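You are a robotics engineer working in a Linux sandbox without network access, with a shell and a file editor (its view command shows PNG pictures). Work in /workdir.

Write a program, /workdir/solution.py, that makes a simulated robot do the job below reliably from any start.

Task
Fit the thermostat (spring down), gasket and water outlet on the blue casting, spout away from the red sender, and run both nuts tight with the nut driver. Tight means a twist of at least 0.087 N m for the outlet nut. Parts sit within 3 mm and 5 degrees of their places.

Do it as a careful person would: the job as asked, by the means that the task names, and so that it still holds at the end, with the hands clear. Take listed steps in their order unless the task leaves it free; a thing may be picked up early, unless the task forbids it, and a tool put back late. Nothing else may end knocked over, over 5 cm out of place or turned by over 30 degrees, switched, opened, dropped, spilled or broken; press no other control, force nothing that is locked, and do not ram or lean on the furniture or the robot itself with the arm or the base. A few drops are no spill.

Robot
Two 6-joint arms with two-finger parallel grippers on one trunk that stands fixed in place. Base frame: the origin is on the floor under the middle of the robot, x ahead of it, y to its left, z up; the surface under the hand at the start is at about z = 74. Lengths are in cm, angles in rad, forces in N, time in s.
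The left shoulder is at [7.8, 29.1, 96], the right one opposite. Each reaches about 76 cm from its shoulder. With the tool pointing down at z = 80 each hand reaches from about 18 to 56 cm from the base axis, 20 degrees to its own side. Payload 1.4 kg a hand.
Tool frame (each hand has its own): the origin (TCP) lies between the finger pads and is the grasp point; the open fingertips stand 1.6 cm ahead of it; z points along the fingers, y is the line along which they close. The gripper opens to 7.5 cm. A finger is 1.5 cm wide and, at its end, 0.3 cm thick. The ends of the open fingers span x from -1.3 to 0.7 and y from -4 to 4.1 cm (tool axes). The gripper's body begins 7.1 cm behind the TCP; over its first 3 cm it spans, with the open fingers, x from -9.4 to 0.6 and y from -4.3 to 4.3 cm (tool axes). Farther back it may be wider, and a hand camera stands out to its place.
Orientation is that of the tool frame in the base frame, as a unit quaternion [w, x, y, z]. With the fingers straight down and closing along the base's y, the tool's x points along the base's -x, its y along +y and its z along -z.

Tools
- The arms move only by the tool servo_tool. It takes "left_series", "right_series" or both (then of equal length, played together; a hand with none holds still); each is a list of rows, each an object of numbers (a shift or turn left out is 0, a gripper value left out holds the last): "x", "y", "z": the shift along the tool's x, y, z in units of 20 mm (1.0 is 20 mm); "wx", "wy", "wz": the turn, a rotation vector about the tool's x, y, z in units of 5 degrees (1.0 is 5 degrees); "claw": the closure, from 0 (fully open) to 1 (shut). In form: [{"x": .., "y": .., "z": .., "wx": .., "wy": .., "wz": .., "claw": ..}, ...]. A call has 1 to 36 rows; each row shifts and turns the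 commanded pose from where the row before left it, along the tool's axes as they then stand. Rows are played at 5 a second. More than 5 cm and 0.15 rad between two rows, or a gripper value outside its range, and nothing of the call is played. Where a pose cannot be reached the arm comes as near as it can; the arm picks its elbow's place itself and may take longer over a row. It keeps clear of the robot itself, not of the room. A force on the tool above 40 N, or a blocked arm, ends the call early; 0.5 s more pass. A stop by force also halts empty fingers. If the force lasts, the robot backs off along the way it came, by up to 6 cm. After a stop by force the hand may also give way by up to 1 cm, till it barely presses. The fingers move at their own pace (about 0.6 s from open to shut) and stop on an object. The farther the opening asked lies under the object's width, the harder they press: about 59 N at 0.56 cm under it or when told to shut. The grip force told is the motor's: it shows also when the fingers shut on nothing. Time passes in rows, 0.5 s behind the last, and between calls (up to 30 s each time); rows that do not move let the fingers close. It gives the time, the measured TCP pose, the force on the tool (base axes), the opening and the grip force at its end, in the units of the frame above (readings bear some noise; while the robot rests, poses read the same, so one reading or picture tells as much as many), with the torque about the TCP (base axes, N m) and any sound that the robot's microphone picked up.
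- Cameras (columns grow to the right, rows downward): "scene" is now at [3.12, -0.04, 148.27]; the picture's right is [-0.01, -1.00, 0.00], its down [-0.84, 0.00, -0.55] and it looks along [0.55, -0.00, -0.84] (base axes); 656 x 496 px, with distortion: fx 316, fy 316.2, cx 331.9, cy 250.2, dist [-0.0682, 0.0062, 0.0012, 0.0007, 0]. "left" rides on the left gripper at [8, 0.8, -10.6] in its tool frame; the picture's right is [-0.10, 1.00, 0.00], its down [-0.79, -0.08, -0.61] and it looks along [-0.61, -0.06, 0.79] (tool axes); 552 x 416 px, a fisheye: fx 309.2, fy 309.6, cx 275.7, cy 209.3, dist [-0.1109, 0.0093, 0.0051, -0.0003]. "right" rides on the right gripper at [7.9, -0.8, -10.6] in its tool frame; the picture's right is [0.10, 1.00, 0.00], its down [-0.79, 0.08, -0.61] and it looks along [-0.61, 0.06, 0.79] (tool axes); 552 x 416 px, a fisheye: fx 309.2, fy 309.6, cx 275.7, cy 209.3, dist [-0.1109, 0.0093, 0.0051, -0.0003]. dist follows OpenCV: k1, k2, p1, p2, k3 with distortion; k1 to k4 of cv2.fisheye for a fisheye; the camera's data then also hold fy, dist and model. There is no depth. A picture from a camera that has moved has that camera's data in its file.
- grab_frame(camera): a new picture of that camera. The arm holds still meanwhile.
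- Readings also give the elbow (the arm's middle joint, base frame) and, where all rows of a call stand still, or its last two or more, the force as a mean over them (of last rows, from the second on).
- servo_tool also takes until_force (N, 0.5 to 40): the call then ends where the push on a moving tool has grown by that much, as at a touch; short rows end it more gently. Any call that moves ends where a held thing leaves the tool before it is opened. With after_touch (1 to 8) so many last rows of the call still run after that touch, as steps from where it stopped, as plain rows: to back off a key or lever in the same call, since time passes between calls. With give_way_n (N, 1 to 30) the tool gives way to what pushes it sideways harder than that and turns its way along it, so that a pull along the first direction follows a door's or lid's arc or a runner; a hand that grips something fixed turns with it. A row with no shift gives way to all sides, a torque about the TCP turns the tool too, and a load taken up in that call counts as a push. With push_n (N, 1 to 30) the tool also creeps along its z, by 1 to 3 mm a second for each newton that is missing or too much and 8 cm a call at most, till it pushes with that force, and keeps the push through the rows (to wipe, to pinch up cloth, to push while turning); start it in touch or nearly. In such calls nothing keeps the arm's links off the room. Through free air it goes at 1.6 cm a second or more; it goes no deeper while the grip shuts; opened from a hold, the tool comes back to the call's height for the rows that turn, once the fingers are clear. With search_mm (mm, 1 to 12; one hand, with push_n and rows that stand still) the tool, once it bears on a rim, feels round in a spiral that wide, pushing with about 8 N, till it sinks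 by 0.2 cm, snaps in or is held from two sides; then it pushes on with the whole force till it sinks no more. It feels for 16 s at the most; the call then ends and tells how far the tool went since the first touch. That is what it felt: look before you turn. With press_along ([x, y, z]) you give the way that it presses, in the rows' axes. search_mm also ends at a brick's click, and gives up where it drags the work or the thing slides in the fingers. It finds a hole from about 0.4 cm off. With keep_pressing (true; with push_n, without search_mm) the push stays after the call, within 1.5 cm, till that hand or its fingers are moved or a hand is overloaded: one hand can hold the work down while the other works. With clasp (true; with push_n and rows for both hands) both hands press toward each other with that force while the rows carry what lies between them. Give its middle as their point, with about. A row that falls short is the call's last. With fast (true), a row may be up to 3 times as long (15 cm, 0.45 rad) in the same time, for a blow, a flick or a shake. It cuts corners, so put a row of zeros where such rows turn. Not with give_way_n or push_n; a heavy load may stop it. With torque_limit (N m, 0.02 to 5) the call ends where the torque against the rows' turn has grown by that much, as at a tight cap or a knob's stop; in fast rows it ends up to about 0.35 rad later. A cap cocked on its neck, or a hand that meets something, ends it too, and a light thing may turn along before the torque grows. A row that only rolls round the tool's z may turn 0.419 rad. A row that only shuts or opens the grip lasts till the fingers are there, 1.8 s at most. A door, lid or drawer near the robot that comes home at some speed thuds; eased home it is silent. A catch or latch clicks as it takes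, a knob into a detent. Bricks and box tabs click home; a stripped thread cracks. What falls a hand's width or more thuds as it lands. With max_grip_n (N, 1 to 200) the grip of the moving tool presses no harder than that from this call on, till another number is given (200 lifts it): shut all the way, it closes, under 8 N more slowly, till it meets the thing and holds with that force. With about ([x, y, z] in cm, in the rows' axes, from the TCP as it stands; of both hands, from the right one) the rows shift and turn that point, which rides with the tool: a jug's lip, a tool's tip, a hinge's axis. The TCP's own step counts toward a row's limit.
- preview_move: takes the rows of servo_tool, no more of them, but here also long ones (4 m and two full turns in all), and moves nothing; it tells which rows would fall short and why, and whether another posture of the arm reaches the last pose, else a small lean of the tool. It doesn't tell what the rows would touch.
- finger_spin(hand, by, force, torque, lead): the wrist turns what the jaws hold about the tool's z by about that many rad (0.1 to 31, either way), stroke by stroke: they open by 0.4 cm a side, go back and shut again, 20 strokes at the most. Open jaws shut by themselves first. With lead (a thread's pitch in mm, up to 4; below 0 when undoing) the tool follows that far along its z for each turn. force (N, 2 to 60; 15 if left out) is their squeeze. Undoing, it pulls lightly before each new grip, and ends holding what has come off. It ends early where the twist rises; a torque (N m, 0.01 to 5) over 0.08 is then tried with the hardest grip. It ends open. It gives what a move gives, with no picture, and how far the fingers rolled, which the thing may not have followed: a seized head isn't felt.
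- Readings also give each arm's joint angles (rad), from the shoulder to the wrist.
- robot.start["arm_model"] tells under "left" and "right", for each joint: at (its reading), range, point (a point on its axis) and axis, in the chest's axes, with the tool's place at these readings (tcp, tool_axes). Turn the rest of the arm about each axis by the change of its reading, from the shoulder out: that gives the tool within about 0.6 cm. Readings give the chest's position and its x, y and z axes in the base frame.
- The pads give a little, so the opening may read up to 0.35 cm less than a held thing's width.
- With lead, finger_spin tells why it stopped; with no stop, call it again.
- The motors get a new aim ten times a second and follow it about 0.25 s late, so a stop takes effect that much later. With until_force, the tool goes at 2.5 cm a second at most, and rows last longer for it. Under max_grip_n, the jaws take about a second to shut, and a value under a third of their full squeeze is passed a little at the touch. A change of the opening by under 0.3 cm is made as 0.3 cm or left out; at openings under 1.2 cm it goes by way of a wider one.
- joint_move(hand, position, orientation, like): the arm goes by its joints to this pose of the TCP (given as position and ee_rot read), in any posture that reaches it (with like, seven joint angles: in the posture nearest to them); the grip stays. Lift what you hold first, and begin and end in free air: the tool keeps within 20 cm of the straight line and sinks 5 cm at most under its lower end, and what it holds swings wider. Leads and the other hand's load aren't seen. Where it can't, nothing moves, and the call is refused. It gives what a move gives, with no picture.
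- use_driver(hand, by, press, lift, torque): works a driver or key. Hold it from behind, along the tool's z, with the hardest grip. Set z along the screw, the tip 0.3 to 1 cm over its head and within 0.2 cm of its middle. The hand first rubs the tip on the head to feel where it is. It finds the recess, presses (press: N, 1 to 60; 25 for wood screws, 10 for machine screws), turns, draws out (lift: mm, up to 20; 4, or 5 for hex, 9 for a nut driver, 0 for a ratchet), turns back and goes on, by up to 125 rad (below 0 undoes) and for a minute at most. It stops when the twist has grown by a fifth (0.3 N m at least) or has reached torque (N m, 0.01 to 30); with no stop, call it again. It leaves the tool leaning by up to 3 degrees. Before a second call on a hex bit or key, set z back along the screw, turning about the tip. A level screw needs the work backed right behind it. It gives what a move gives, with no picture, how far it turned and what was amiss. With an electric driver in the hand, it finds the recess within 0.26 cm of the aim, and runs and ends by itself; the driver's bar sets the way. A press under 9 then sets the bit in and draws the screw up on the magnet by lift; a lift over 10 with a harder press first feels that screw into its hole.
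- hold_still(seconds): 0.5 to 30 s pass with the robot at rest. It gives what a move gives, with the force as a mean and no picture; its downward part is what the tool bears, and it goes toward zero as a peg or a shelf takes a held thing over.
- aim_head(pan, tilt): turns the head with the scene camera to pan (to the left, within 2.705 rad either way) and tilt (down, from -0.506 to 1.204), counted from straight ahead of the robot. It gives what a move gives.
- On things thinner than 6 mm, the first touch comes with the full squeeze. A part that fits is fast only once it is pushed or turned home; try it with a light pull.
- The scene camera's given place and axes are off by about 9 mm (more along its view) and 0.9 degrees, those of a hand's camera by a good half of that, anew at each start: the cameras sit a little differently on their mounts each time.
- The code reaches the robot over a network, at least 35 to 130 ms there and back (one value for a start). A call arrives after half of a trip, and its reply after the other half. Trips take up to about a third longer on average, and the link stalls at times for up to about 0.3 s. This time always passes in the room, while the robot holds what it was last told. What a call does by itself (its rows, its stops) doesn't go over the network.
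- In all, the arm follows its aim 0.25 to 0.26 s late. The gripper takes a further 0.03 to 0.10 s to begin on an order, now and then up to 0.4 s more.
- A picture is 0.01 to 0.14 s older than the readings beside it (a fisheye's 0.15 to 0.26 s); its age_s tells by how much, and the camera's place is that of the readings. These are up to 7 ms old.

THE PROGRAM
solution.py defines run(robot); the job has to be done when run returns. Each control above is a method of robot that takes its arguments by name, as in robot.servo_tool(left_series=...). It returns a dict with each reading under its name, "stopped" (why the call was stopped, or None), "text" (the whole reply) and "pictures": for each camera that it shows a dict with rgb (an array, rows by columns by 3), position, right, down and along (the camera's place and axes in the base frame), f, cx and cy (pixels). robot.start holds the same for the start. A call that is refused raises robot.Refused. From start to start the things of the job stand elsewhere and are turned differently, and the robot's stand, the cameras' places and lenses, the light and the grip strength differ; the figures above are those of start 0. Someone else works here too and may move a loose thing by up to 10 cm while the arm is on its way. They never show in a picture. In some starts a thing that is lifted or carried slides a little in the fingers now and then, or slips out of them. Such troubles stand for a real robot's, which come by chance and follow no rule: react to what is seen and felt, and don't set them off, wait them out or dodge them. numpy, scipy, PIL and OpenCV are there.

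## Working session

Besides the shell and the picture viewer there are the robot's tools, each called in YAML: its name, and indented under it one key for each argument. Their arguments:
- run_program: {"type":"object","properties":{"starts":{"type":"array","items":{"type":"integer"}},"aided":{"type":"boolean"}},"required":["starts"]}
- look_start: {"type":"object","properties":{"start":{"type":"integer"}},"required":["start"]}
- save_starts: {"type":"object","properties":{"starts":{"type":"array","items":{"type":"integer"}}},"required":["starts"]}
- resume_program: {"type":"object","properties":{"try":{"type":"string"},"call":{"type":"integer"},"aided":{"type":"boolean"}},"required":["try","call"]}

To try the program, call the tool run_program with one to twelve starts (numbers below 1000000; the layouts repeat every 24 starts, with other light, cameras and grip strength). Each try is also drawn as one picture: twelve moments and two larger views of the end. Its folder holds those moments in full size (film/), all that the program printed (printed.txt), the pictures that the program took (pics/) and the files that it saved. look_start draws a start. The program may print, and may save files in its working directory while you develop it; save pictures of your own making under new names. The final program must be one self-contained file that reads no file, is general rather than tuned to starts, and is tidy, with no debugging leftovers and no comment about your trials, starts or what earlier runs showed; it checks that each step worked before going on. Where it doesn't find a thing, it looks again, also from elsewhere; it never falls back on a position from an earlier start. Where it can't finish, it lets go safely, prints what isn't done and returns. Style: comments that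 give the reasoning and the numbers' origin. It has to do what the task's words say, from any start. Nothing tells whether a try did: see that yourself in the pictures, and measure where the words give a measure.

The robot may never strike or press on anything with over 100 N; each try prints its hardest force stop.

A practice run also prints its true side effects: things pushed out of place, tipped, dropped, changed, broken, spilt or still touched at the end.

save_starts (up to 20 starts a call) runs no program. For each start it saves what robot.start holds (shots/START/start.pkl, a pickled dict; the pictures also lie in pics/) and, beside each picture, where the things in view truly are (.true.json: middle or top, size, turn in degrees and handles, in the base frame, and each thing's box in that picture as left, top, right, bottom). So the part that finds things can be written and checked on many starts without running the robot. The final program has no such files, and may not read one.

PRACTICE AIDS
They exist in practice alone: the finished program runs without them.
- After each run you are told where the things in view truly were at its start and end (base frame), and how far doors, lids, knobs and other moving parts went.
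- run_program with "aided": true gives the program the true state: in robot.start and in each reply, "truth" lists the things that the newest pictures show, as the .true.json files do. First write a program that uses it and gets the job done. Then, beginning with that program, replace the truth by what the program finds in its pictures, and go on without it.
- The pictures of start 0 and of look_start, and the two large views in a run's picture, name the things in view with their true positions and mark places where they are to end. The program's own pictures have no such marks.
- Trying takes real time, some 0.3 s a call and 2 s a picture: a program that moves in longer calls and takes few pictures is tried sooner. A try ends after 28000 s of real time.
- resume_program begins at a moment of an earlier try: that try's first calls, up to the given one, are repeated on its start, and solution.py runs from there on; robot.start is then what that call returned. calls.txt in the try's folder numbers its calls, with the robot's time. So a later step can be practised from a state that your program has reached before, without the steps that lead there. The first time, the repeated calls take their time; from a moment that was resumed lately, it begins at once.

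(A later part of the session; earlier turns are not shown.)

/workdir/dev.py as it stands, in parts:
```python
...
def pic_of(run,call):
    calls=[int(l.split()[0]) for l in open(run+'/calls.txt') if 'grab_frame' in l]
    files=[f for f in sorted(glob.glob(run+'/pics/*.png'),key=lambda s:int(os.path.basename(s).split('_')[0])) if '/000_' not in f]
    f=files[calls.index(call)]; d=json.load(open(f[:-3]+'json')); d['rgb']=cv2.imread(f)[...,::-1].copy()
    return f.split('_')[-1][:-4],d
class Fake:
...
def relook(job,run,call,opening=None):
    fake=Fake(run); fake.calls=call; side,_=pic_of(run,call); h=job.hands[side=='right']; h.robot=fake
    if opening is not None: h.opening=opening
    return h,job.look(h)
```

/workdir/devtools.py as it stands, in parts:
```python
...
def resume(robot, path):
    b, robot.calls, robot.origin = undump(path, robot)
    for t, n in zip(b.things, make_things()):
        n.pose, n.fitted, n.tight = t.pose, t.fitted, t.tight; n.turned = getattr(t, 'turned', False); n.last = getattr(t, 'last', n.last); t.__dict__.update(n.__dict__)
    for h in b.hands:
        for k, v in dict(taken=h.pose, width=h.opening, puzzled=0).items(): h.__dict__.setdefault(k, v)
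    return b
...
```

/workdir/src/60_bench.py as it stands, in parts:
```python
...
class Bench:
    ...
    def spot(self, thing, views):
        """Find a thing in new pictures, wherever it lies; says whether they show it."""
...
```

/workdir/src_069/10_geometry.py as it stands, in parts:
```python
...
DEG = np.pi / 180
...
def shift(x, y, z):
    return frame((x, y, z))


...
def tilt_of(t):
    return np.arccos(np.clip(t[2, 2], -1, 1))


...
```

```bash
cd /workdir; cat > t_j.py <<'EOF'
from t_d import *
cv2.setNumThreads(1)
part=int(sys.argv[1])
for i,d in enumerate(sorted(glob.glob('runs/068*/ck_0.pkl')+glob.glob('runs/070*/ck_0.pkl'))):
    if i%2!=part: continue
    run=os.path.dirname(d); fake=Fake(run)
    b=resume(fake,d); n=fake.calls; b.blind=-9
    ref=[(t.name,t.pose) for t in b.things]
    for t in b.things: t.pose=None; t.last=shift(-8,0,0)
    calls=[int(l.split()[0]) for l in open(run+'/calls.txt') if 'grab_frame' in l and int(l.split()[0])<=n]
    vs=[]
    for c in calls:
        if pic_of(run,c)[0]!='scene': vs.append(relook(b,run,c,7.5)[1])
    vs=[v for v in vs if v.fit]
    out=[]; t0=time.time()
    for t in (b.driver,b.gasket,b.thermostat,b.outlet,*b.nuts):
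        c=[p for n,p in ref if n==t.name and p is not None]
        if b.spot(t,vs):
            out.append('%s %.2f/%.0f'%(t.name[-4:],min([np.linalg.norm((p-t.pose)[:3,3]) for p in c],default=-1),tilt_of(t.pose)/DEG))
        else: out.append(t.name[-4:]+' MISS(%d)'%len(c))
    print(run[5:],len(vs),' | '.join(out),'%.0fs'%(time.time()-t0),flush=True)
EOF
export OMP_NUM_THREADS=1 OPENBLAS_NUM_THREADS=1; python t_j.py 0 > f0.txt 2>&1 & python t_j.py 1 > f1.txt 2>&1; wait; cat f0.txt f1.txt | sort | tail -40
```

```text
068_start136 6 iver 0.00/0 | sket 0.01/0 | stat 0.02/0 | tlet 0.02/0 | nut 0.01/0 | nut 0.02/0 17s
068_start137 6 iver 0.04/0 | sket 0.01/0 | stat 0.00/0 | tlet 0.02/0 | nut 0.01/0 | nut 0.02/0 13s
068_start138 6 iver 0.00/1 | sket 0.01/0 | stat 0.02/56 | tlet 0.01/0 | nut 0.01/0 | nut 0.17/90 10s
068_start139 6 iver 0.00/1 | sket 0.00/0 | stat 0.01/0 | tlet 0.01/0 | nut 0.01/0 | nut 0.04/0 11s
068_start140 6 iver 0.04/1 | sket 0.02/0 | stat 0.01/0 | tlet 0.00/1 | nut 0.01/90 | nut 0.02/0 15s
068_start141 6 iver 0.03/1 | sket 0.03/1 | stat 0.05/0 | tlet 0.04/0 | nut 0.01/0 | nut 0.01/90 8s
068_start142 6 iver 0.05/0 | sket 0.02/0 | stat 0.03/0 | tlet 0.03/0 | nut 0.01/0 | nut 0.07/90 13s
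068_start143 6 iver 0.01/0 | sket 0.03/1 | stat 0.02/7 | tlet 0.02/0 | nut 0.01/0 | nut 0.02/0 17s
068_start144 6 iver 0.01/0 | sket 0.01/0 | stat 0.03/0 | tlet 0.02/0 | nut 0.09/0 | nut 0.03/0 9s
068_start145 6 iver 0.02/1 | sket 0.01/0 | stat 0.01/55 | tlet 0.01/0 | nut 0.00/0 | nut 0.01/0 12s
068_start147 6 iver 0.01/0 | sket 0.01/0 | stat 0.01/0 | tlet 0.03/1 | nut 0.02/0 | nut 0.01/0 21s
070_start200 6 iver 0.01/1 | sket 0.02/0 | stat 0.01/0 | tlet 0.03/1 | nut 0.01/0 | nut 0.01/0 11s
070_start201 6 iver 0.01/0 | sket 0.00/0 | stat 0.01/0 | tlet 0.02/0 | nut 0.01/90 | nut 0.01/0 23s
070_start202 6 iver 0.04/0 | sket 0.01/0 | stat 0.00/0 | tlet 0.01/0 | nut 0.01/0 | nut 0.00/0 10s
070_start203 6 iver 0.05/0 | sket 0.01/0 | stat 0.01/0 | tlet 0.02/0 | nut 0.10/0 | nut 0.02/0 24s
070_start204 6 iver 0.02/1 | sket 0.01/0 | stat 0.03/0 | tlet 0.02/1 | nut 0.01/0 | nut 0.02/90 18s
070_start205 6 iver 0.01/0 | sket 0.01/0 | stat 0.01/0 | tlet 0.01/0 | nut 0.03/0 | nut 0.09/0 19s
070_start206 6 iver 0.02/0 | sket 0.02/0 | stat 0.02/0 | tlet 0.02/0 | nut 0.03/0 | nut 0.01/0 20s
070_start207 6 iver 0.01/0 | sket 0.02/0 | stat 0.00/0 | tlet 0.01/0 | nut 0.01/0 | nut 0.00/0 22s
070_start208 6 iver 0.03/1 | sket 0.01/0 | stat 0.02/0 | tlet 0.01/1 | nut 0.01/0 | nut 0.00/0 18s
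070_start209 6 iver 0.01/1 | sket 0.01/1 | stat 0.00/0 | tlet 0.02/1 | nut 0.01/0 | nut 0.02/0 18s
070_start210 6 iver 0.00/0 | sket 0.01/0 | stat 0.02/55 | tlet 0.02/0 | nut 0.03/0 | nut 0.11/0 19s
070_start211 6 iver 0.01/1 | sket 0.01/0 | stat 0.01/0 | tlet 0.01/1 | nut 0.00/0 | nut 0.01/90 13s
```

```bash
cd /workdir && wc -l src/*.py && cat src/00_head.py src/60_bench.py
```

```text
     7 src/00_head.py
   155 src/10_geometry.py
   438 src/20_vision.py
   135 src/30_models.py
    65 src/40_estimate.py
   227 src/50_hand.py
   185 src/55_things.py
   260 src/60_bench.py
   302 src/70_handling.py
   313 src/80_job.py
    17 src/90_run.py
  2104 total
"""Fit the thermostat, gasket and water outlet on the casting, and tighten both nuts with the nut driver.

The arms are soft and their readings miss the true hand by degrees, so everything is steered by the hand cameras. Each
picture is matched against the outlines of the board and casting, which tells where the hand truly is, and against the
outline of the part, which tells where that lies or how it sits in the fingers. The last millimetres are found by feel.
Every step ends with a look or a reading that shows whether it worked, and is done again if it did not.
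"""


# ---------------------------------------------------------------- the bench: where things are, and getting about

# Places that the hand cameras are pointed at to see the whole bench; the later ones only when something is missing.
SURVEY = [(-9, 4), (-9, 21), (6, 6), (-9, -4), (-9, -21), (7, -16)]
OUTSKIRTS = [(10, -4), (8, 22), (8, -27), (-19, 12), (-19, -12), (-12, 34), (-12, -34)]
# Long moves stay above the tallest loose thing, since any of them may have been moved.
LOOSE_ZONE = Shape().solid(box((-30, 21), (-45, 45), (TABLE, 3.2)))


class Bench:
    """Both hands, where everything is, and moving among it."""

    def __init__(self, robot):
        self.robot = robot
        self.hands = [Hand(robot, 'left'), Hand(robot, 'right')]
        self.things = make_things()
        self.thermostat, self.gasket, self.outlet, self.driver, *self.nuts = self.things
        self.room = Shape()
        self.blind = 0        # pictures in a row that did not show the board in its place

    def other(self, hand):
        return self.hands[hand is self.hands[0]]

    def holder(self, thing):
        return next((hand for hand in self.hands if hand.held is thing), None)

    def loose(self, but=()):
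        for hand in self.hands:
            if hand.held:
                hand.held.pose = hand.load
        return sum((t.shape.placed(t.pose) for t in self.things if t.pose is not None and not t.fitted and t not in but), Shape())

    def scenery(self):
        """What stays put: the cameras find their own place by it."""
        fitted = [t.shape.placed(t.pose) for t in self.things if t.fitted]
        return sum(fitted, BOARD + (CASTING if fitted else BARE_CASTING))

    def all_but(self, *things):
        rest = [t.shape.placed(t.pose) for t in self.things if t.fitted and t not in things]
        return sum(rest, self.loose(things) + BOARD + CASTING)

    # -- finding things

    def board_in(self, view):
        """The board's best fit to one of the blue patches in a picture of the head's; None if none fits well."""
        # The grey face and the red sender cut the blue into pieces, so close it up.
        blue = cv2.morphologyEx((view.paint(BLUE, 2.0) > 0.5).astype(np.uint8), cv2.MORPH_CLOSE, np.ones((15, 15), np.uint8))
        _, _, stats, middles = cv2.connectedComponentsWithStats(blue)
        found = []
        for pixels, uv in zip(stats[1:, 4], middles[1:]):
            p = view.on_level(uv, FACE - 2.5)[0]
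            # From the head the casting covers about 110 square cm.
            if 30 < pixels * (np.linalg.norm(p - view.eye) / view.focal[0]) ** 2 < 400 and np.hypot(*p[:2]) < 80:
                for yaw in (0, -0.3, 0.3):
                    guess = shift(p[0] + 1.5, p[1], FACE) @ turn(Z, yaw)
                    guess = guess @ screw(search_paint(self.scenery(), guess, [view], [2, 2, 0.3, 0.01, 0.01, 0.12])[0])
                    found.append(fit_edges(self.scenery(), guess, [view], [1, 1, 1, 0.02, 0.02, 0.03], widest=3))
        return max((fit for fit in found if fit.merit > 0.5), key=lambda fit: fit.merit, default=None)

    def head_views(self):
        """Pictures from the head, looking this way and that; its colour cast is unknown, so each also warmer and colder."""
        for pan, tilt in ((0, 1.0), (0.4, 0.9), (-0.4, 0.9), (0, 1.15)):
            self.robot.aim_head(pan=pan, tilt=tilt)
            picture = self.robot.grab_frame(camera='scene')['pictures']['scene']
            for warmth in (1.0, 1.15, 0.87):
                view = View(picture)
                view.balance = np.float32([warmth, 1, 1 / warmth])
                yield view

    def find_board(self):
        """Find the board by the blue casting in the head's picture, and start the arms' estimates from it."""
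        for hand in self.hands:
            if hand.estimate.foot is None:
                hand.swing([hand.rest])
            else:
                self.park(hand)
        for view in self.head_views():
            best = self.board_in(view)
            if best:
                break
        else:
            raise Failed('the blue casting was not found')
        # The head's view is least sure along its own direction, so slide along that to the known height.
        place = view.on_level(view.pixels(best.pose[:3, 3]), FACE)[0]
        board = frame((place + [*best.pose[:2, 3], FACE]) / 2) @ turn(Z, yaw_of(best.pose))
        for hand in self.hands:
            hand.estimate.place(board)
        self.blind = 0
        # The table, the instruction leaflet behind the board, and the robot's own beam.
        self.room = Shape().solid(box((-60, 60), (-90, 90), (TABLE - 9, TABLE))).solid(box((20.7, 40), (-23, 23), (TABLE, 25)))
        self.room += Shape().solid(box((0, 17), (-45, 45), (74, 93))).placed(inv(board))

    def look(self, hand):
        view = hand.look(self.scenery(), self.loose())
        self.blind = 0 if view.fit else self.blind + view.strange
        if self.blind > 1:
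            raise Failed('the board is not where it was')
        return view

    def look_at(self, hand, point, unlike=None):
        """Go to where a point shows 17 cm beyond the fingertips, if need be well away from an earlier view; take a picture."""
        towards = point - apply(hand.estimate.base(), hand.arm.root)
        aside, lean = (a.ravel() for a in np.meshgrid(degrees(-45, 46, 15), degrees(0, 61, 7.5)))
        poses = np.array([tool_pose(point, np.arctan2(towards[1], towards[0]) + a, b) @ shift(3, 0, -17)
                          for a, b in zip(aside, lean)])
        cost = self.costs(hand, poses, WIDEST, self.room + LOOSE_ZONE, 0) + aside ** 2 + 2 * lean ** 2
        if unlike:
            cost -= 0.15 * np.linalg.norm((poses @ hand.mount)[:, :3, 3] - unlike.eye, axis=1).clip(0, 14)
        if np.isinf(cost.min()):
            return None
        self.go(hand, poses[cost.argmin()], WIDEST)
        return self.look(hand)

    def look_from_afar(self, point, unlike=None):
        """The same, with the nearer hand that can."""
        hands = sorted(self.hands, key=lambda hand: np.linalg.norm(apply(hand.estimate.base(), hand.arm.root) - point))
        return self.look_at(hands[0], point, unlike) or self.look_at(hands[1], point, unlike)

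    def survey(self):
        views = [self.look_at(self.hands[y < 0], np.array([x, y, BOARD_TOP])) for x, y in SURVEY]
        for thing in (self.driver, self.gasket, self.thermostat, self.outlet, *self.nuts):
            self.spot(thing, [view for view in views if view and view.fit])

    def fit_loosely(self, thing, pose, views, k, draws):
        """A fit near a pose in which the thing may also rise and tilt, about its middle; k scales how far."""
        middle = frame(thing.middle)
        fit = locate(thing.shape.placed(inv(middle)), pose @ middle, views,
                     spread(pose, 0.1 * thing.size * k, 0.15 * k, 0.08 * k, 0.1 * k), self.all_but(thing), draws=draws)
        fit.pose = fit.pose @ inv(middle)
        return fit

    def fit_fallen_driver(self, resting, guesses, views):
        """The driver may lean any way, and its handle looks the same end for end. Only the socket tells, and a wrong
        pose may put that out of sight; so what counts here is the number of edges met beyond chance, not their share."""
        def evidence(fit):
            return (fit.merit - 0.45 - 0.04 * (fit not in resting)) * fit.count

        fits = resting + [self.fit_loosely(self.driver, g, views, 1.5, 3) for g in guesses]
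        pose = max(fits, key=evidence).pose
        ends = [pose] + [pose @ about(self.driver.middle, turn(Y, np.pi))] * bool(tilt_of(pose) > 1)
        return max(fits + [self.fit_loosely(self.driver, g, views, 0.7, 3) for g in ends], key=evidence)

    def spot(self, thing, views):
        """Find a thing in new pictures, wherever it lies; says whether they show it."""
        others, taken, before = self.all_but(thing), self.loose([thing]), thing.pose
        # The casting's face and bolts are as grey as the outlet; otherwise only things of the same paint mislead.
        masked = others if thing.paint == GREY else taken + others.of_paint(thing.paint)
        guesses = sorted((g for view in views for g in thing.guesses(view, masked, others)), key=lambda g: -g[0])
        guesses = [pose for score, pose in guesses if score > 0.1 and taken.clearance(apply(pose, thing.middle)) > 0]
        guesses = guesses[:10 if thing in (self.driver, *self.nuts) else 5]
        known = [g for g in (before, thing.home) if g is not None]
        if thing is self.driver and before is None:
            known += [thing.home @ turn(Z, a * DEG) for a in (-20, 20)]
        if thing is self.gasket and before is None:
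            known.append(raised(thing.goal, STUD_TOP))
        if before is None and gap(thing.last, thing.goal)[0] < 6:
            known.append(frame(thing.goal[:3, 3]) @ turn(Z, yaw_of(thing.last) * (thing.slack[3] > 90)))
        fits = [fit_edges(thing.shape, g, views, spread(g, 0.1 + 0.15 * thing.size, 0.04, 0.01, 0.2), others, widest=4)
                for g in guesses + known]

        def worth(fit):
            # Most things stand on the board or table, none inside them, and most stay where they were.
            lowest = min(apply(fit.pose, thing.corners), key=lambda p: p[2])
            sunk = lowest[2] < (BOARD_TOP if over_board(lowest) > 0.5 else TABLE) - 0.6
            stayed = before is not None and gap(fit.pose, before)[0] < 1.5
            return fit.merit + 0.03 * (abs(fit.pose[2, 2]) > 0.9) + 0.03 * (lowest[2] < BOARD_TOP + 0.2) + 0.1 * stayed - 0.3 * sunk

        best = max(fits, default=None, key=worth)
        if thing is self.driver:
            if best.merit < 0.6 or gap(best.pose, thing.home)[0] > 1.5:
                best = self.fit_fallen_driver(fits, guesses + known[:1], views)
        elif best and (thing not in self.nuts or best.merit < 0.55):
            # It may lean on something, so free its height and tilt where that fits clearly better.
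            tries = [(best.pose, 1, 3)] + [(g, 2.5, 16) for g in [best.pose] + known if best.merit < 0.6]
            free = max((self.fit_loosely(thing, g, views, k, n) for g, k, n in tries), key=worth)
            best = free if free.merit > max(best.merit + 0.06, 0.65) and worth(free) > worth(best) - 0.1 else best
        if best is None or best.merit < 0.55:
            thing.pose = None
            return False
        stayed = before is not None and gap(thing.like(best.pose, before), before)[1] < 0.6
        thing.pose = thing.last = thing.like(best.pose, before) if stayed else best.pose
        return True

    def find(self, thing):
        """Look for a lost thing from one place after another, beginning where it was."""
        near = thing.last[:3, 3]
        places = sorted(SURVEY + OUTSKIRTS, key=lambda p: np.linalg.norm(p - near[:2]))
        for point in [[*near[:2], min(near[2], 0)]] + [[*p, BOARD_TOP] for p in places]:
            view = self.look_from_afar(np.array(point))
            if view and view.fit and self.spot(thing, [view]):
                # If it leans on something, one picture leaves its distance open.
                seen, second = thing.pose, self.look_from_afar(apply(thing.pose, thing.middle), view)
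                if second and second.fit and not self.spot(thing, [view, second]):
                    thing.pose = seen
                return
        raise Failed(f'the {thing.name} was not found')

    # -- getting about

    def clearances(self, poses, balls, obstacles):
        parts = np.array_split(np.asarray(poses), len(poses) // 200 + 1)
        return np.concatenate([(obstacles.clearance(spread_out(part, balls)) - balls[:, 3]).min(1) for part in parts])

    def travel(self, hand, target, opening=None):
        """Swing the arm to a pose, over whatever is in the way."""
        balls = hand_balls(max(hand.opening, opening or 0))
        if hand.held:
            balls = np.vstack([balls, np.c_[apply(hand.grip, hand.held.balls[:, :3]), hand.held.balls[:, 3]]])
        obstacles = self.all_but(hand.held) + self.room

        def above(pose, height):
            """Higher up the arm reaches less far, so draw back as well where needed."""
            back = unit((apply(hand.estimate.base(), hand.arm.root) - pose[:3, 3]) * [1, 1, 0])
            angles = hand.estimate.angles(np.array([frame(s * back + height * Z) @ pose for s in np.arange(0, height + 1)]))
            good = np.flatnonzero(hand.arm.room(angles) > 0.01)
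            return [angles[good[0]]] if height > 0.5 and len(good) else []

        goal = hand.estimate.angles(target)
        if hand.arm.room(goal) < 0:
            raise Failed(f'a pose is out of the {hand.side} arm\'s reach')
        ends = np.array([hand.pose, target])
        needed = min(1.5, self.clearances(ends, balls, obstacles).min() - 0.1)
        least = np.zeros(2)
        if gap(*ends)[0] > 9:
            least = np.maximum(0, LOOSE_ZONE.solids[0][3][:, 2].max() + 1 - (spread_out(ends, balls)[..., 2] - balls[:, 3]).min(1))
        heights = sorted(((a, b) for a in (0, 4, 9, 15) for b in (0, 4, 9, 15)), key=sum)
        for a, b in [*(least + heights), *heights]:
            way = above(hand.pose, a) + above(target, b) + [goal]
            path = np.vstack([np.linspace(a, b, int(2 + 50 * abs(a - b).max())) for a, b in zip([hand.q] + way, way)])
            if self.clearances([hand.estimate.tool(q) for q in path], balls, obstacles).min() >= needed:
                return hand.swing(way, opening)
        raise Failed(f'no free way for the {hand.side} arm')

    def park(self, hand):
        if abs(hand.q - hand.rest).max() > 0.1:
            self.travel(hand, hand.estimate.tool(hand.rest))

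    def go(self, hand, target, opening=None):
        self.park(self.other(hand))
        self.travel(hand, target, opening)

    def costs(self, hand, poses, opening, obstacles, hover=3.0):
        """How awkward each tool pose is, with the way down to it; infinite where it can't be had."""
        shape, poses = poses.shape[:-2], poses.reshape(-1, 4, 4)
        cost = np.zeros(len(poses))
        for height in (0, hover):
            q = hand.estimate.angles(raised(poses, height))
            # A nearly straight elbow makes the hand's place uncertain.
            cost += np.where(hand.arm.room(q) > 0.06, 2 * np.maximum(0, 1.0 - q[:, 2] - hand.arm.bend) ** 2
                             + 0.03 * q[:, 5] ** 2 + 0.05 * q[:, 4] ** 2, np.inf)
        # Fingers that point upward or along the table are never of use.
        usable, free = np.isfinite(cost) & (poses[:, 2, 2] < -0.15), np.full(len(poses), -1.0)
        openings = np.broadcast_to(opening, shape).ravel()
        for opening in np.unique(openings[usable]):
            good, balls = usable & (openings == opening), hand_balls(opening)
            unlike, back = np.unique(poses[good].round(3), axis=0, return_inverse=True)
            free[good] = np.minimum(*[self.clearances(raised(unlike, h), balls, obstacles) for h in (0.35, hover)])[back.ravel()]
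        return (cost + np.where(free > 0.1, 2 * np.maximum(0, 0.45 - free), np.inf)).reshape(shape)
```

```bash
cd /workdir && cat src/70_handling.py
```

```text
# ---------------------------------------------------------------- taking things and putting them down

HOVER = 3.5


class Handling(Bench):

    def free_place(self, thing):
        if thing is self.gasket:      # it is hard to pinch off a bare top
            return thing.home
        reach = np.linalg.norm(thing.corners[:, :2], axis=1).max()
        obstacles = self.all_but(thing)
        places = []
        for x, y in box(np.arange(-22, 15, 2), np.arange(-28, 29, 2), [0])[:, :2]:
            level = BOARD_TOP if over_board((x, y)) > 0 else TABLE
            if abs(over_board((x, y))) > max(reach + 0.5, 3):
                around = np.vstack([ring(r, level + 0.7, 12) for r in np.linspace(0, reach + 2, 5)]) + [x, y, 0]
                if obstacles.clearance(around).min() > 0.65:
                    places.append(np.array([x, y, level]))
        # The hands turn farthest in front of the casting.
        places.sort(key=lambda p: np.linalg.norm(p[:2] - [-16, 0.4 * thing.pose[1, 3]]))
        if not places:
            raise Failed(f'there is no free place for the {thing.name}')
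        return frame(places[0])

    def stops(self, thing):
        """Poses in which a thing can be left to be taken anew, and what each costs at least."""
        lying = thing.ways[(thing.ways[:, 2, :3] @ thing.pose[2, :3]).argmax()]
        poses = [(turn(Z, a) @ lying, np.inf) for a in degrees(0, 360, 15)]
        base = thing.rests[0]
        if thing is not self.driver and (thing.pose @ thing.twins)[:, 2, 2].max() < base[2, 2] - 0.1:
            # Let go within 30 degrees of its best rest, a thing falls into that; it would take 45 or more to fall back.
            tilts = [(X, 0)] + list(product(ring(1, 0, 2 if thing in self.nuts else 8), (15 * DEG, 30 * DEG)))
            poses += [(thing.laid(turn(Z, a) @ turn(axis, tilt) @ base), 1 + 2 * tilt ** 2)
                      for a in degrees(0, 360, 15) for axis, tilt in tilts]
        return self.free_place(thing) @ np.array([[p] for p, _ in poses]), np.array([c for _, c in poses])

    def plan(self, thing, goals, extra=0.0):
        """The best hand, grasp and place to carry a thing to, and whether that is a goal or just a stop on the way.

        Each goal is a series of poses that must all be had; `extra` adds a cost for each hand and grasp."""
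        obstacles = self.all_but(thing) + self.room
        poses = thing.pose @ thing.grasps
        # At a lean of about 25 degrees the camera sees most and the wedge of the fingers is still clear of things.
        lean = np.arccos(-thing.grasps[:, 2, 2]) * np.sign(-thing.grasps[:, 2, 0] + 1e-9)
        style = thing.penalty + np.where(thing.penalty < MAKESHIFT, (lean - 0.45) ** 2, 0)
        # What has failed once tends to fail again, so another grasp gets the next turn.
        worn = sum(0.3 * (abs(thing.grasps - g).max((1, 2)) < 0.01) for g in thing.used)
        taking = style + worn + [self.costs(hand, poses, thing.widths + thing.room, obstacles) for hand in self.hands]
        # On their way down the fingers must also pass the thing itself, whose rim may overhang.
        for i in np.flatnonzero(np.isfinite(taking).any(0)):
            way = [raised(poses[i], height) for height in np.arange(0.4, 4, 0.4)]
            if self.clearances(inv(thing.pose) @ way, hand_balls(thing.widths[i] + thing.room), thing.shape).min() < 0:
                taking[:, i] = np.inf
        for cost, hand in zip(taking, self.hands):
            # A hand that is there already needn't look again.
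            cost -= 0.3 * np.array([np.isfinite(c) and self.is_over(hand, p) for c, p in zip(cost, poses)])

        def leaving(places, wanted):
            cost = np.full((2, len(places), len(poses)), np.inf)
            for i, hand in enumerate(self.hands):
                tools = places[:, :, None] @ thing.grasps[wanted[i]]
                cost[i][:, wanted[i]] = self.costs(hand, tools, thing.loosened, obstacles).max(1)
            return cost

        fit_for_goal = np.where(thing.penalty < MAKESHIFT, extra, np.inf) + np.zeros((2, 1))
        places, cost = goals, leaving(goals, np.isfinite(taking + fit_for_goal)) + fit_for_goal[:, None]
        if np.isinf((taking[:, None] + cost).min()):
            onward = leaving(goals, np.isfinite(fit_for_goal)).min(1) + fit_for_goal
            places, to_go = self.stops(thing)
            wanted, turned = (taking < taking.min() + 1.5) | (thing.penalty <= MAKESHIFT), np.isinf(to_go)
            there = leaving(places[turned], wanted)
            if not turned.all():
                usable = np.isfinite(there).any(1) | np.isfinite(taking)
                there = np.concatenate([there, leaving(places[~turned], wanted & usable)], 1)
            # Work back from the goals: each round allows one more stop.
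            for _ in range(3):
                to_go = np.minimum(to_go, 1 + (there + style + onward[:, None]).min((0, 2)))
                cost = there + to_go[:, None]
                onward = np.minimum(onward, cost.min(1))
        total = taking[:, None] + cost
        if np.isinf(total.min()):
            thing.pose = None      # it may have been seen wrongly
            raise Failed(f'the {thing.name} can\'t be reached as it lies')
        hand, place, grasp = np.unravel_index(total.argmin(), total.shape)
        return self.hands[hand], thing.grasps[grasp], places[place, 0], places is goals

    def is_over(self, hand, pose):
        distance, angle = gap(hand.pose, raised(pose, np.clip((hand.pose - pose)[2, 3], HOVER, 8)))
        return distance < 1.5 and angle < 0.3

    def best_place(self, hand, places, extra=0.0):
        """Of several series of poses for the thing held, the first pose of the easiest; None if none can be had."""
        thing = hand.held
        cost = self.costs(hand, places @ inv(hand.grip), thing.loosened, self.all_but(thing) + self.room).max(1) + extra
        return places[cost.argmin(), 0] if np.isfinite(cost.min()) else None

    def take(self, thing, goals, extra=0.0):
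        """Get a thing into a hand that can bring it to one of the goals; returns that hand and goal."""
        seen = thing.fitted = False
        for _ in range(14):
            hand = self.holder(thing)
            if hand:
                goal = self.best_place(hand, goals)
                if goal is not None and thing.penalty[thing.index(hand.grasp)] < MAKESHIFT:
                    return hand, goal
                self.put_aside(hand)
            if thing.pose is None:
                self.find(thing)
                seen = False
            hand, grasp, place, final = self.plan(thing, goals, extra)
            tool, opening = thing.pose @ grasp, thing.width_in(grasp) + thing.room
            if not (seen and self.is_over(hand, tool)):
                # The thing may be moved meanwhile, so the fingertips stay above its top till it has been seen again.
                top = apply(thing.pose, thing.corners)[:, 2].max() - apply(tool, hand_balls(opening)[:, :3])[:, 2].min()
                self.go(hand, hand.over(tool, max(HOVER, top + 0.7)), opening)
                seen = self.spot(thing, [self.look(hand)])
                continue
            seen = False
            if not self.pick(hand, thing, grasp):
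                continue
            if not final:
                self.set_down(hand, place)
            elif (np.array(gap(inv(hand.grip), grasp)) < [0.5, 0.2]).all():
                return hand, place
        raise Failed(f'the {thing.name} could not be taken')

    def pick(self, hand, thing, grasp):
        """From above a thing: close in, look again, grip and lift. Says whether it is in the hand."""
        width = thing.width_in(grasp)
        hand.line(raised(thing.pose @ grasp, 1.0), opening=width + thing.room)
        view = self.look(hand)
        fit = locate(thing.shape, thing.pose, [view], spread(thing.pose, 0.12, 0.02, 0.005, 0.05), self.all_but(thing), draws=3)
        if fit.merit < 0.5:
            hand.rise(HOVER - 1)
            return False
        thing.pose = fit.pose
        thing.used.append(grasp)
        self.close_on(hand, thing, grasp)
        if thing is self.driver and tilt_of(thing.pose) < 0.3:
            self.find_flats(hand, grasp)
        # The pads give by up to 0.35 cm.
        if not -0.45 < hand.opening - width < 0.3:
            hand.jaws(width + thing.room)
            hand.rise(HOVER)
            return False
        hand.taken, hand.width, hand.puzzled = hand.pose, hand.opening, 0
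        # Closing has centred it between the pads, and turned the driver's length or a nut's flats along them.
        hand.held, hand.grasp, hand.grip = thing, grasp, inv(hand.pose) @ thing.pose
        hand.grip[1, 3] = inv(grasp)[1, 3]
        if thing is self.driver:
            axis = hand.grip[:3, 2]
            hand.grip = turn(np.cross(axis, unit(axis * [1, 0, 1]))) @ hand.grip
            hand.grip[1, 3] = 0
        if thing in self.nuts and abs(thing.pose[2, 2]) > 0.9:
            hand.grip = hand.grip @ turn(Z, wrap(np.arctan2(-hand.grip[1, 0], hand.grip[1, 1]), np.pi / 3))
        thing.last = hand.load
        # A nut that has dropped onto its stud may have caught there.
        self.lift(hand, 0.3 if thing in self.nuts and thing.in_place() else 4.5)
        self.see_held(hand, 0.1)
        return True

    def close_on(self, hand, thing, grasp):
        hand.line(thing.pose @ grasp, 3)
        hand.settle(thing.pose @ grasp)
        on_tips = thing is self.gasket and apply(grasp, [0.72, 0, 1.6])[2] > -0.2
        if on_tips:
            # The fingertips press on the top with about 8 N, and more than a light squeeze would push it off them.
            hand.line(raised(thing.pose @ grasp, -0.9), 2)
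        hand.jaws(0, 7 if on_tips else thing.squeeze)

    def find_flats(self, hand, grasp):
        """The driver's handle doesn't turn square between the pads, and its turn is hard to see. But the opening tells
        it: 2.65 cm on the flats and 3.06 across the corners. A second grip tells which way."""
        driver, seen, spins = self.driver, self.driver.pose, degrees(-30, 31, 1)
        misfit, spin = 0.0, 0.0
        for _ in range(3):
            if not 2.73 < hand.opening < 3.2:
                return
            misfit += (3.06 * np.cos(30 * DEG - abs(wrap(spins - spin, 60 * DEG))) - hand.opening) ** 2
            spin = spins[misfit.argmin()]
            hand.jaws(driver.open)
            driver.pose = seen @ turn(Z, spin)
            self.close_on(hand, driver, grasp)

    def lift(self, hand, height):
        """Raise the thing held. A socket binds under the least twist or lean and would take the casting along,
        so the driver is first drawn up with a light pull and a wobble."""
        start = hand.load
        if hand.held is self.driver and tilt_of(start) < 0.3:
            for n in range(4):
                here = raised(start, (hand.load - start)[2, 3])
                leans = [turn([np.cos(0.9 * k), np.sin(0.9 * k), 0], (1.5 + 0.5 * n) * DEG) for k in range(16)]
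                hand.guide(*[(raised(here, 0.04 * k) @ lean @ turn(Z, (2 + n) * DEG * (-1) ** (k // 2)), 3 * Z, 1)
                             for k, lean in enumerate(leans)])
                if hand.load[2, 3] > start[2, 3] + 1.0:
                    break
            else:
                raise Failed('the nut driver is stuck')
        hand.rise(height - (hand.load - start)[2, 3])

    def see_held(self, hand, doubt=0.03):
        """Look at the thing in the hand, which may have slid; returns its pose."""
        thing, view = hand.held, self.look(hand)
        if self.lost(hand) or abs(hand.opening - hand.width) > 0.8:
            raise Failed(f'the {thing.name} has slipped out of its grasp')
        others, believed = self.all_but(thing), hand.load

        def seek(pose, spreads, draws):
            grip = inv(hand.pose) @ pose
            rates = np.stack([unscrew(inv(grip) @ screw(1e-4 * d) @ grip) * 1e4 for d in np.eye(6)], 1)
            return locate(thing.in_hand, pose, [view], rates @ covariance(spreads) @ rates.T, others, draws=draws)

        # Between the pads it can shift along the tool's x and z and turn about its y, by up to 2 cm and 25 degrees.
        # Among many fits some look good by chance, so the farther a slide, the clearer it has to show.
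        fits = [(seek(believed, [doubt] * 3 + [doubt / 3] * 3, 2), 0), (seek(believed, [0.3, 0.05, 0.3, 0.02, 0.15, 0.02], 6), 0.1)]
        if fits[1][0].merit < 0.78:
            far = min(1.2, 0.5 * thing.size)
            steps = np.linspace(-far, far, 25)
            shifts = box(steps, [0], steps) @ hand.pose[:3, :3].T
            slid = sorted((search_edges(thing.in_hand, raised(hand.pose @ turn(Y, pivot) @ hand.grip, -sunk), view, shifts, others)
                           for pivot in degrees(-32, 33, 4) for sunk in (0, far)), key=lambda found: -found[0])
            fits += [(seek(pose, [0.15, 0.05, 0.15, 0.02, 0.04, 0.02], 0), 0.2) for _, pose in slid[:6]]
        fit = max(fits, key=lambda pair: pair[0].merit - pair[1])[0]
        hand.puzzled = hand.puzzled + 1 if fit.share < 0.4 else 0
        if hand.puzzled:
            raise Failed(f'the {thing.name} can\'t be made out in the hand')
        hand.grip, thing.last = inv(hand.pose) @ fit.pose, fit.pose
        if (np.array(gap(believed, fit.pose)) > [0.8, 0.25]).any():
            raise Failed(f'the {thing.name} has slid in the fingers')
        return fit.pose

    def lost(self, hand):
        """Whether the jaws have shut on nothing; what they held is then to be looked for below them."""
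        if hand.held and hand.opening < 0.6:
            hand.held.last, hand.held.pose, hand.held = hand.load, None, None
            return True
        return False

    def bring(self, hand, goal, height):
        """Carry the thing held to `height` above a goal, and correct its place by eye."""
        if gap(hand.load, raised(goal, height))[0] > 3.5:
            self.go(hand, raised(goal, height + 2) @ inv(hand.grip))
            self.see_held(hand, 0.05)
        for _ in range(3):
            hand.line(raised(goal, height) @ inv(hand.grip), 3)
            believed = hand.load
            if gap(self.see_held(hand), believed)[0] < 0.2:
                break
        hand.settle(raised(goal, height) @ inv(hand.grip), tries=2)

    def rub(self, hand, pose, radius, force):
        """Press the thing held on and lead it round a spiral, out and back, so that it finds its place."""
        radii = radius * np.interp(np.arange(28), [0, 12, 19, 27], [0.3, 1, 1, 0])
        spiral = [shift(r * np.cos(a), r * np.sin(a), 0) @ pose for r, a in zip(radii, degrees(0, 28 * 45, 45))]
        hand.guide((pose, 0 * Z, 3 + int(4 * gap(hand.load, pose)[0])), (pose, -force * Z, 3), *[(p, -force * Z, 1) for p in spiral])

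    def let_go(self, hand, room, lift=4.0):
        """Stop pressing, open the jaws and draw them off upward."""
        hand.line(hand.pose)
        hand.held.pose, hand.held = hand.load, None
        hand.jaws(min(WIDEST, hand.opening + room))
        hand.rise(lift)

    def set_down(self, hand, place):
        thing = hand.held
        self.bring(hand, place, 1.0)
        hand.guide((place, 0 * Z, 6), (place, -2 * Z, 3))
        self.let_go(hand, thing.room)
        thing.pose = frame(place[:3, 3], thing.pose[:3, :3])
        self.spot(thing, [self.look(hand)])

    def put_aside(self, hand):
        """Lay down a thing that can't get to its goal as it is held: as it would rest, or else tilted a little."""
        thing, free = hand.held, self.free_place(hand.held)
        ways = thing.ways[thing.ways[:, 2, :3] @ hand.load[2, :3] > -0.4]
        for tilt in degrees(0, 41, 20):
            poses = np.array([thing.laid(turn(Z, a) @ turn(axis, tilt) @ way)
                              for way in ways for axis in ring(1, 0, 6 if tilt else 1) for a in degrees(0, 360, 20)])
            toppled = (thing is self.outlet) * (1 - poses[:, 2, 2])
            place = self.best_place(hand, free @ poses[:, None], 1 - poses[:, 2, :3] @ hand.load[2, :3] + 2 * toppled)
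            if place is not None:
                return self.set_down(hand, place)
        self.put_back(hand)

    def put_back(self, hand):
        """Let go of a thing that hangs in the fingers in some unknown way: where it was taken from, lowered by feel."""
        thing = hand.held
        # Low down, the fingers may just as well have shut on something else.
        if self.clearances([hand.load], thing.balls, self.all_but(thing))[0] > 1.5:
            if np.hypot(*(hand.pose - hand.taken)[:2, 3]) > 2:
                with suppress(Failed):
                    self.go(hand, hand.over(hand.taken, 7))
            for _ in range(25):
                # Friction alone reads as up to 4 N.
                if hand.force[2] > 5 or hand.pose[2, 3] < hand.taken[2, 3] + 0.3:
                    break
                hand.line(raised(hand.pose, -0.9), 3)
        self.let_go(hand, 2.0, 6.0)
        thing.last, thing.pose = thing.pose, None
```

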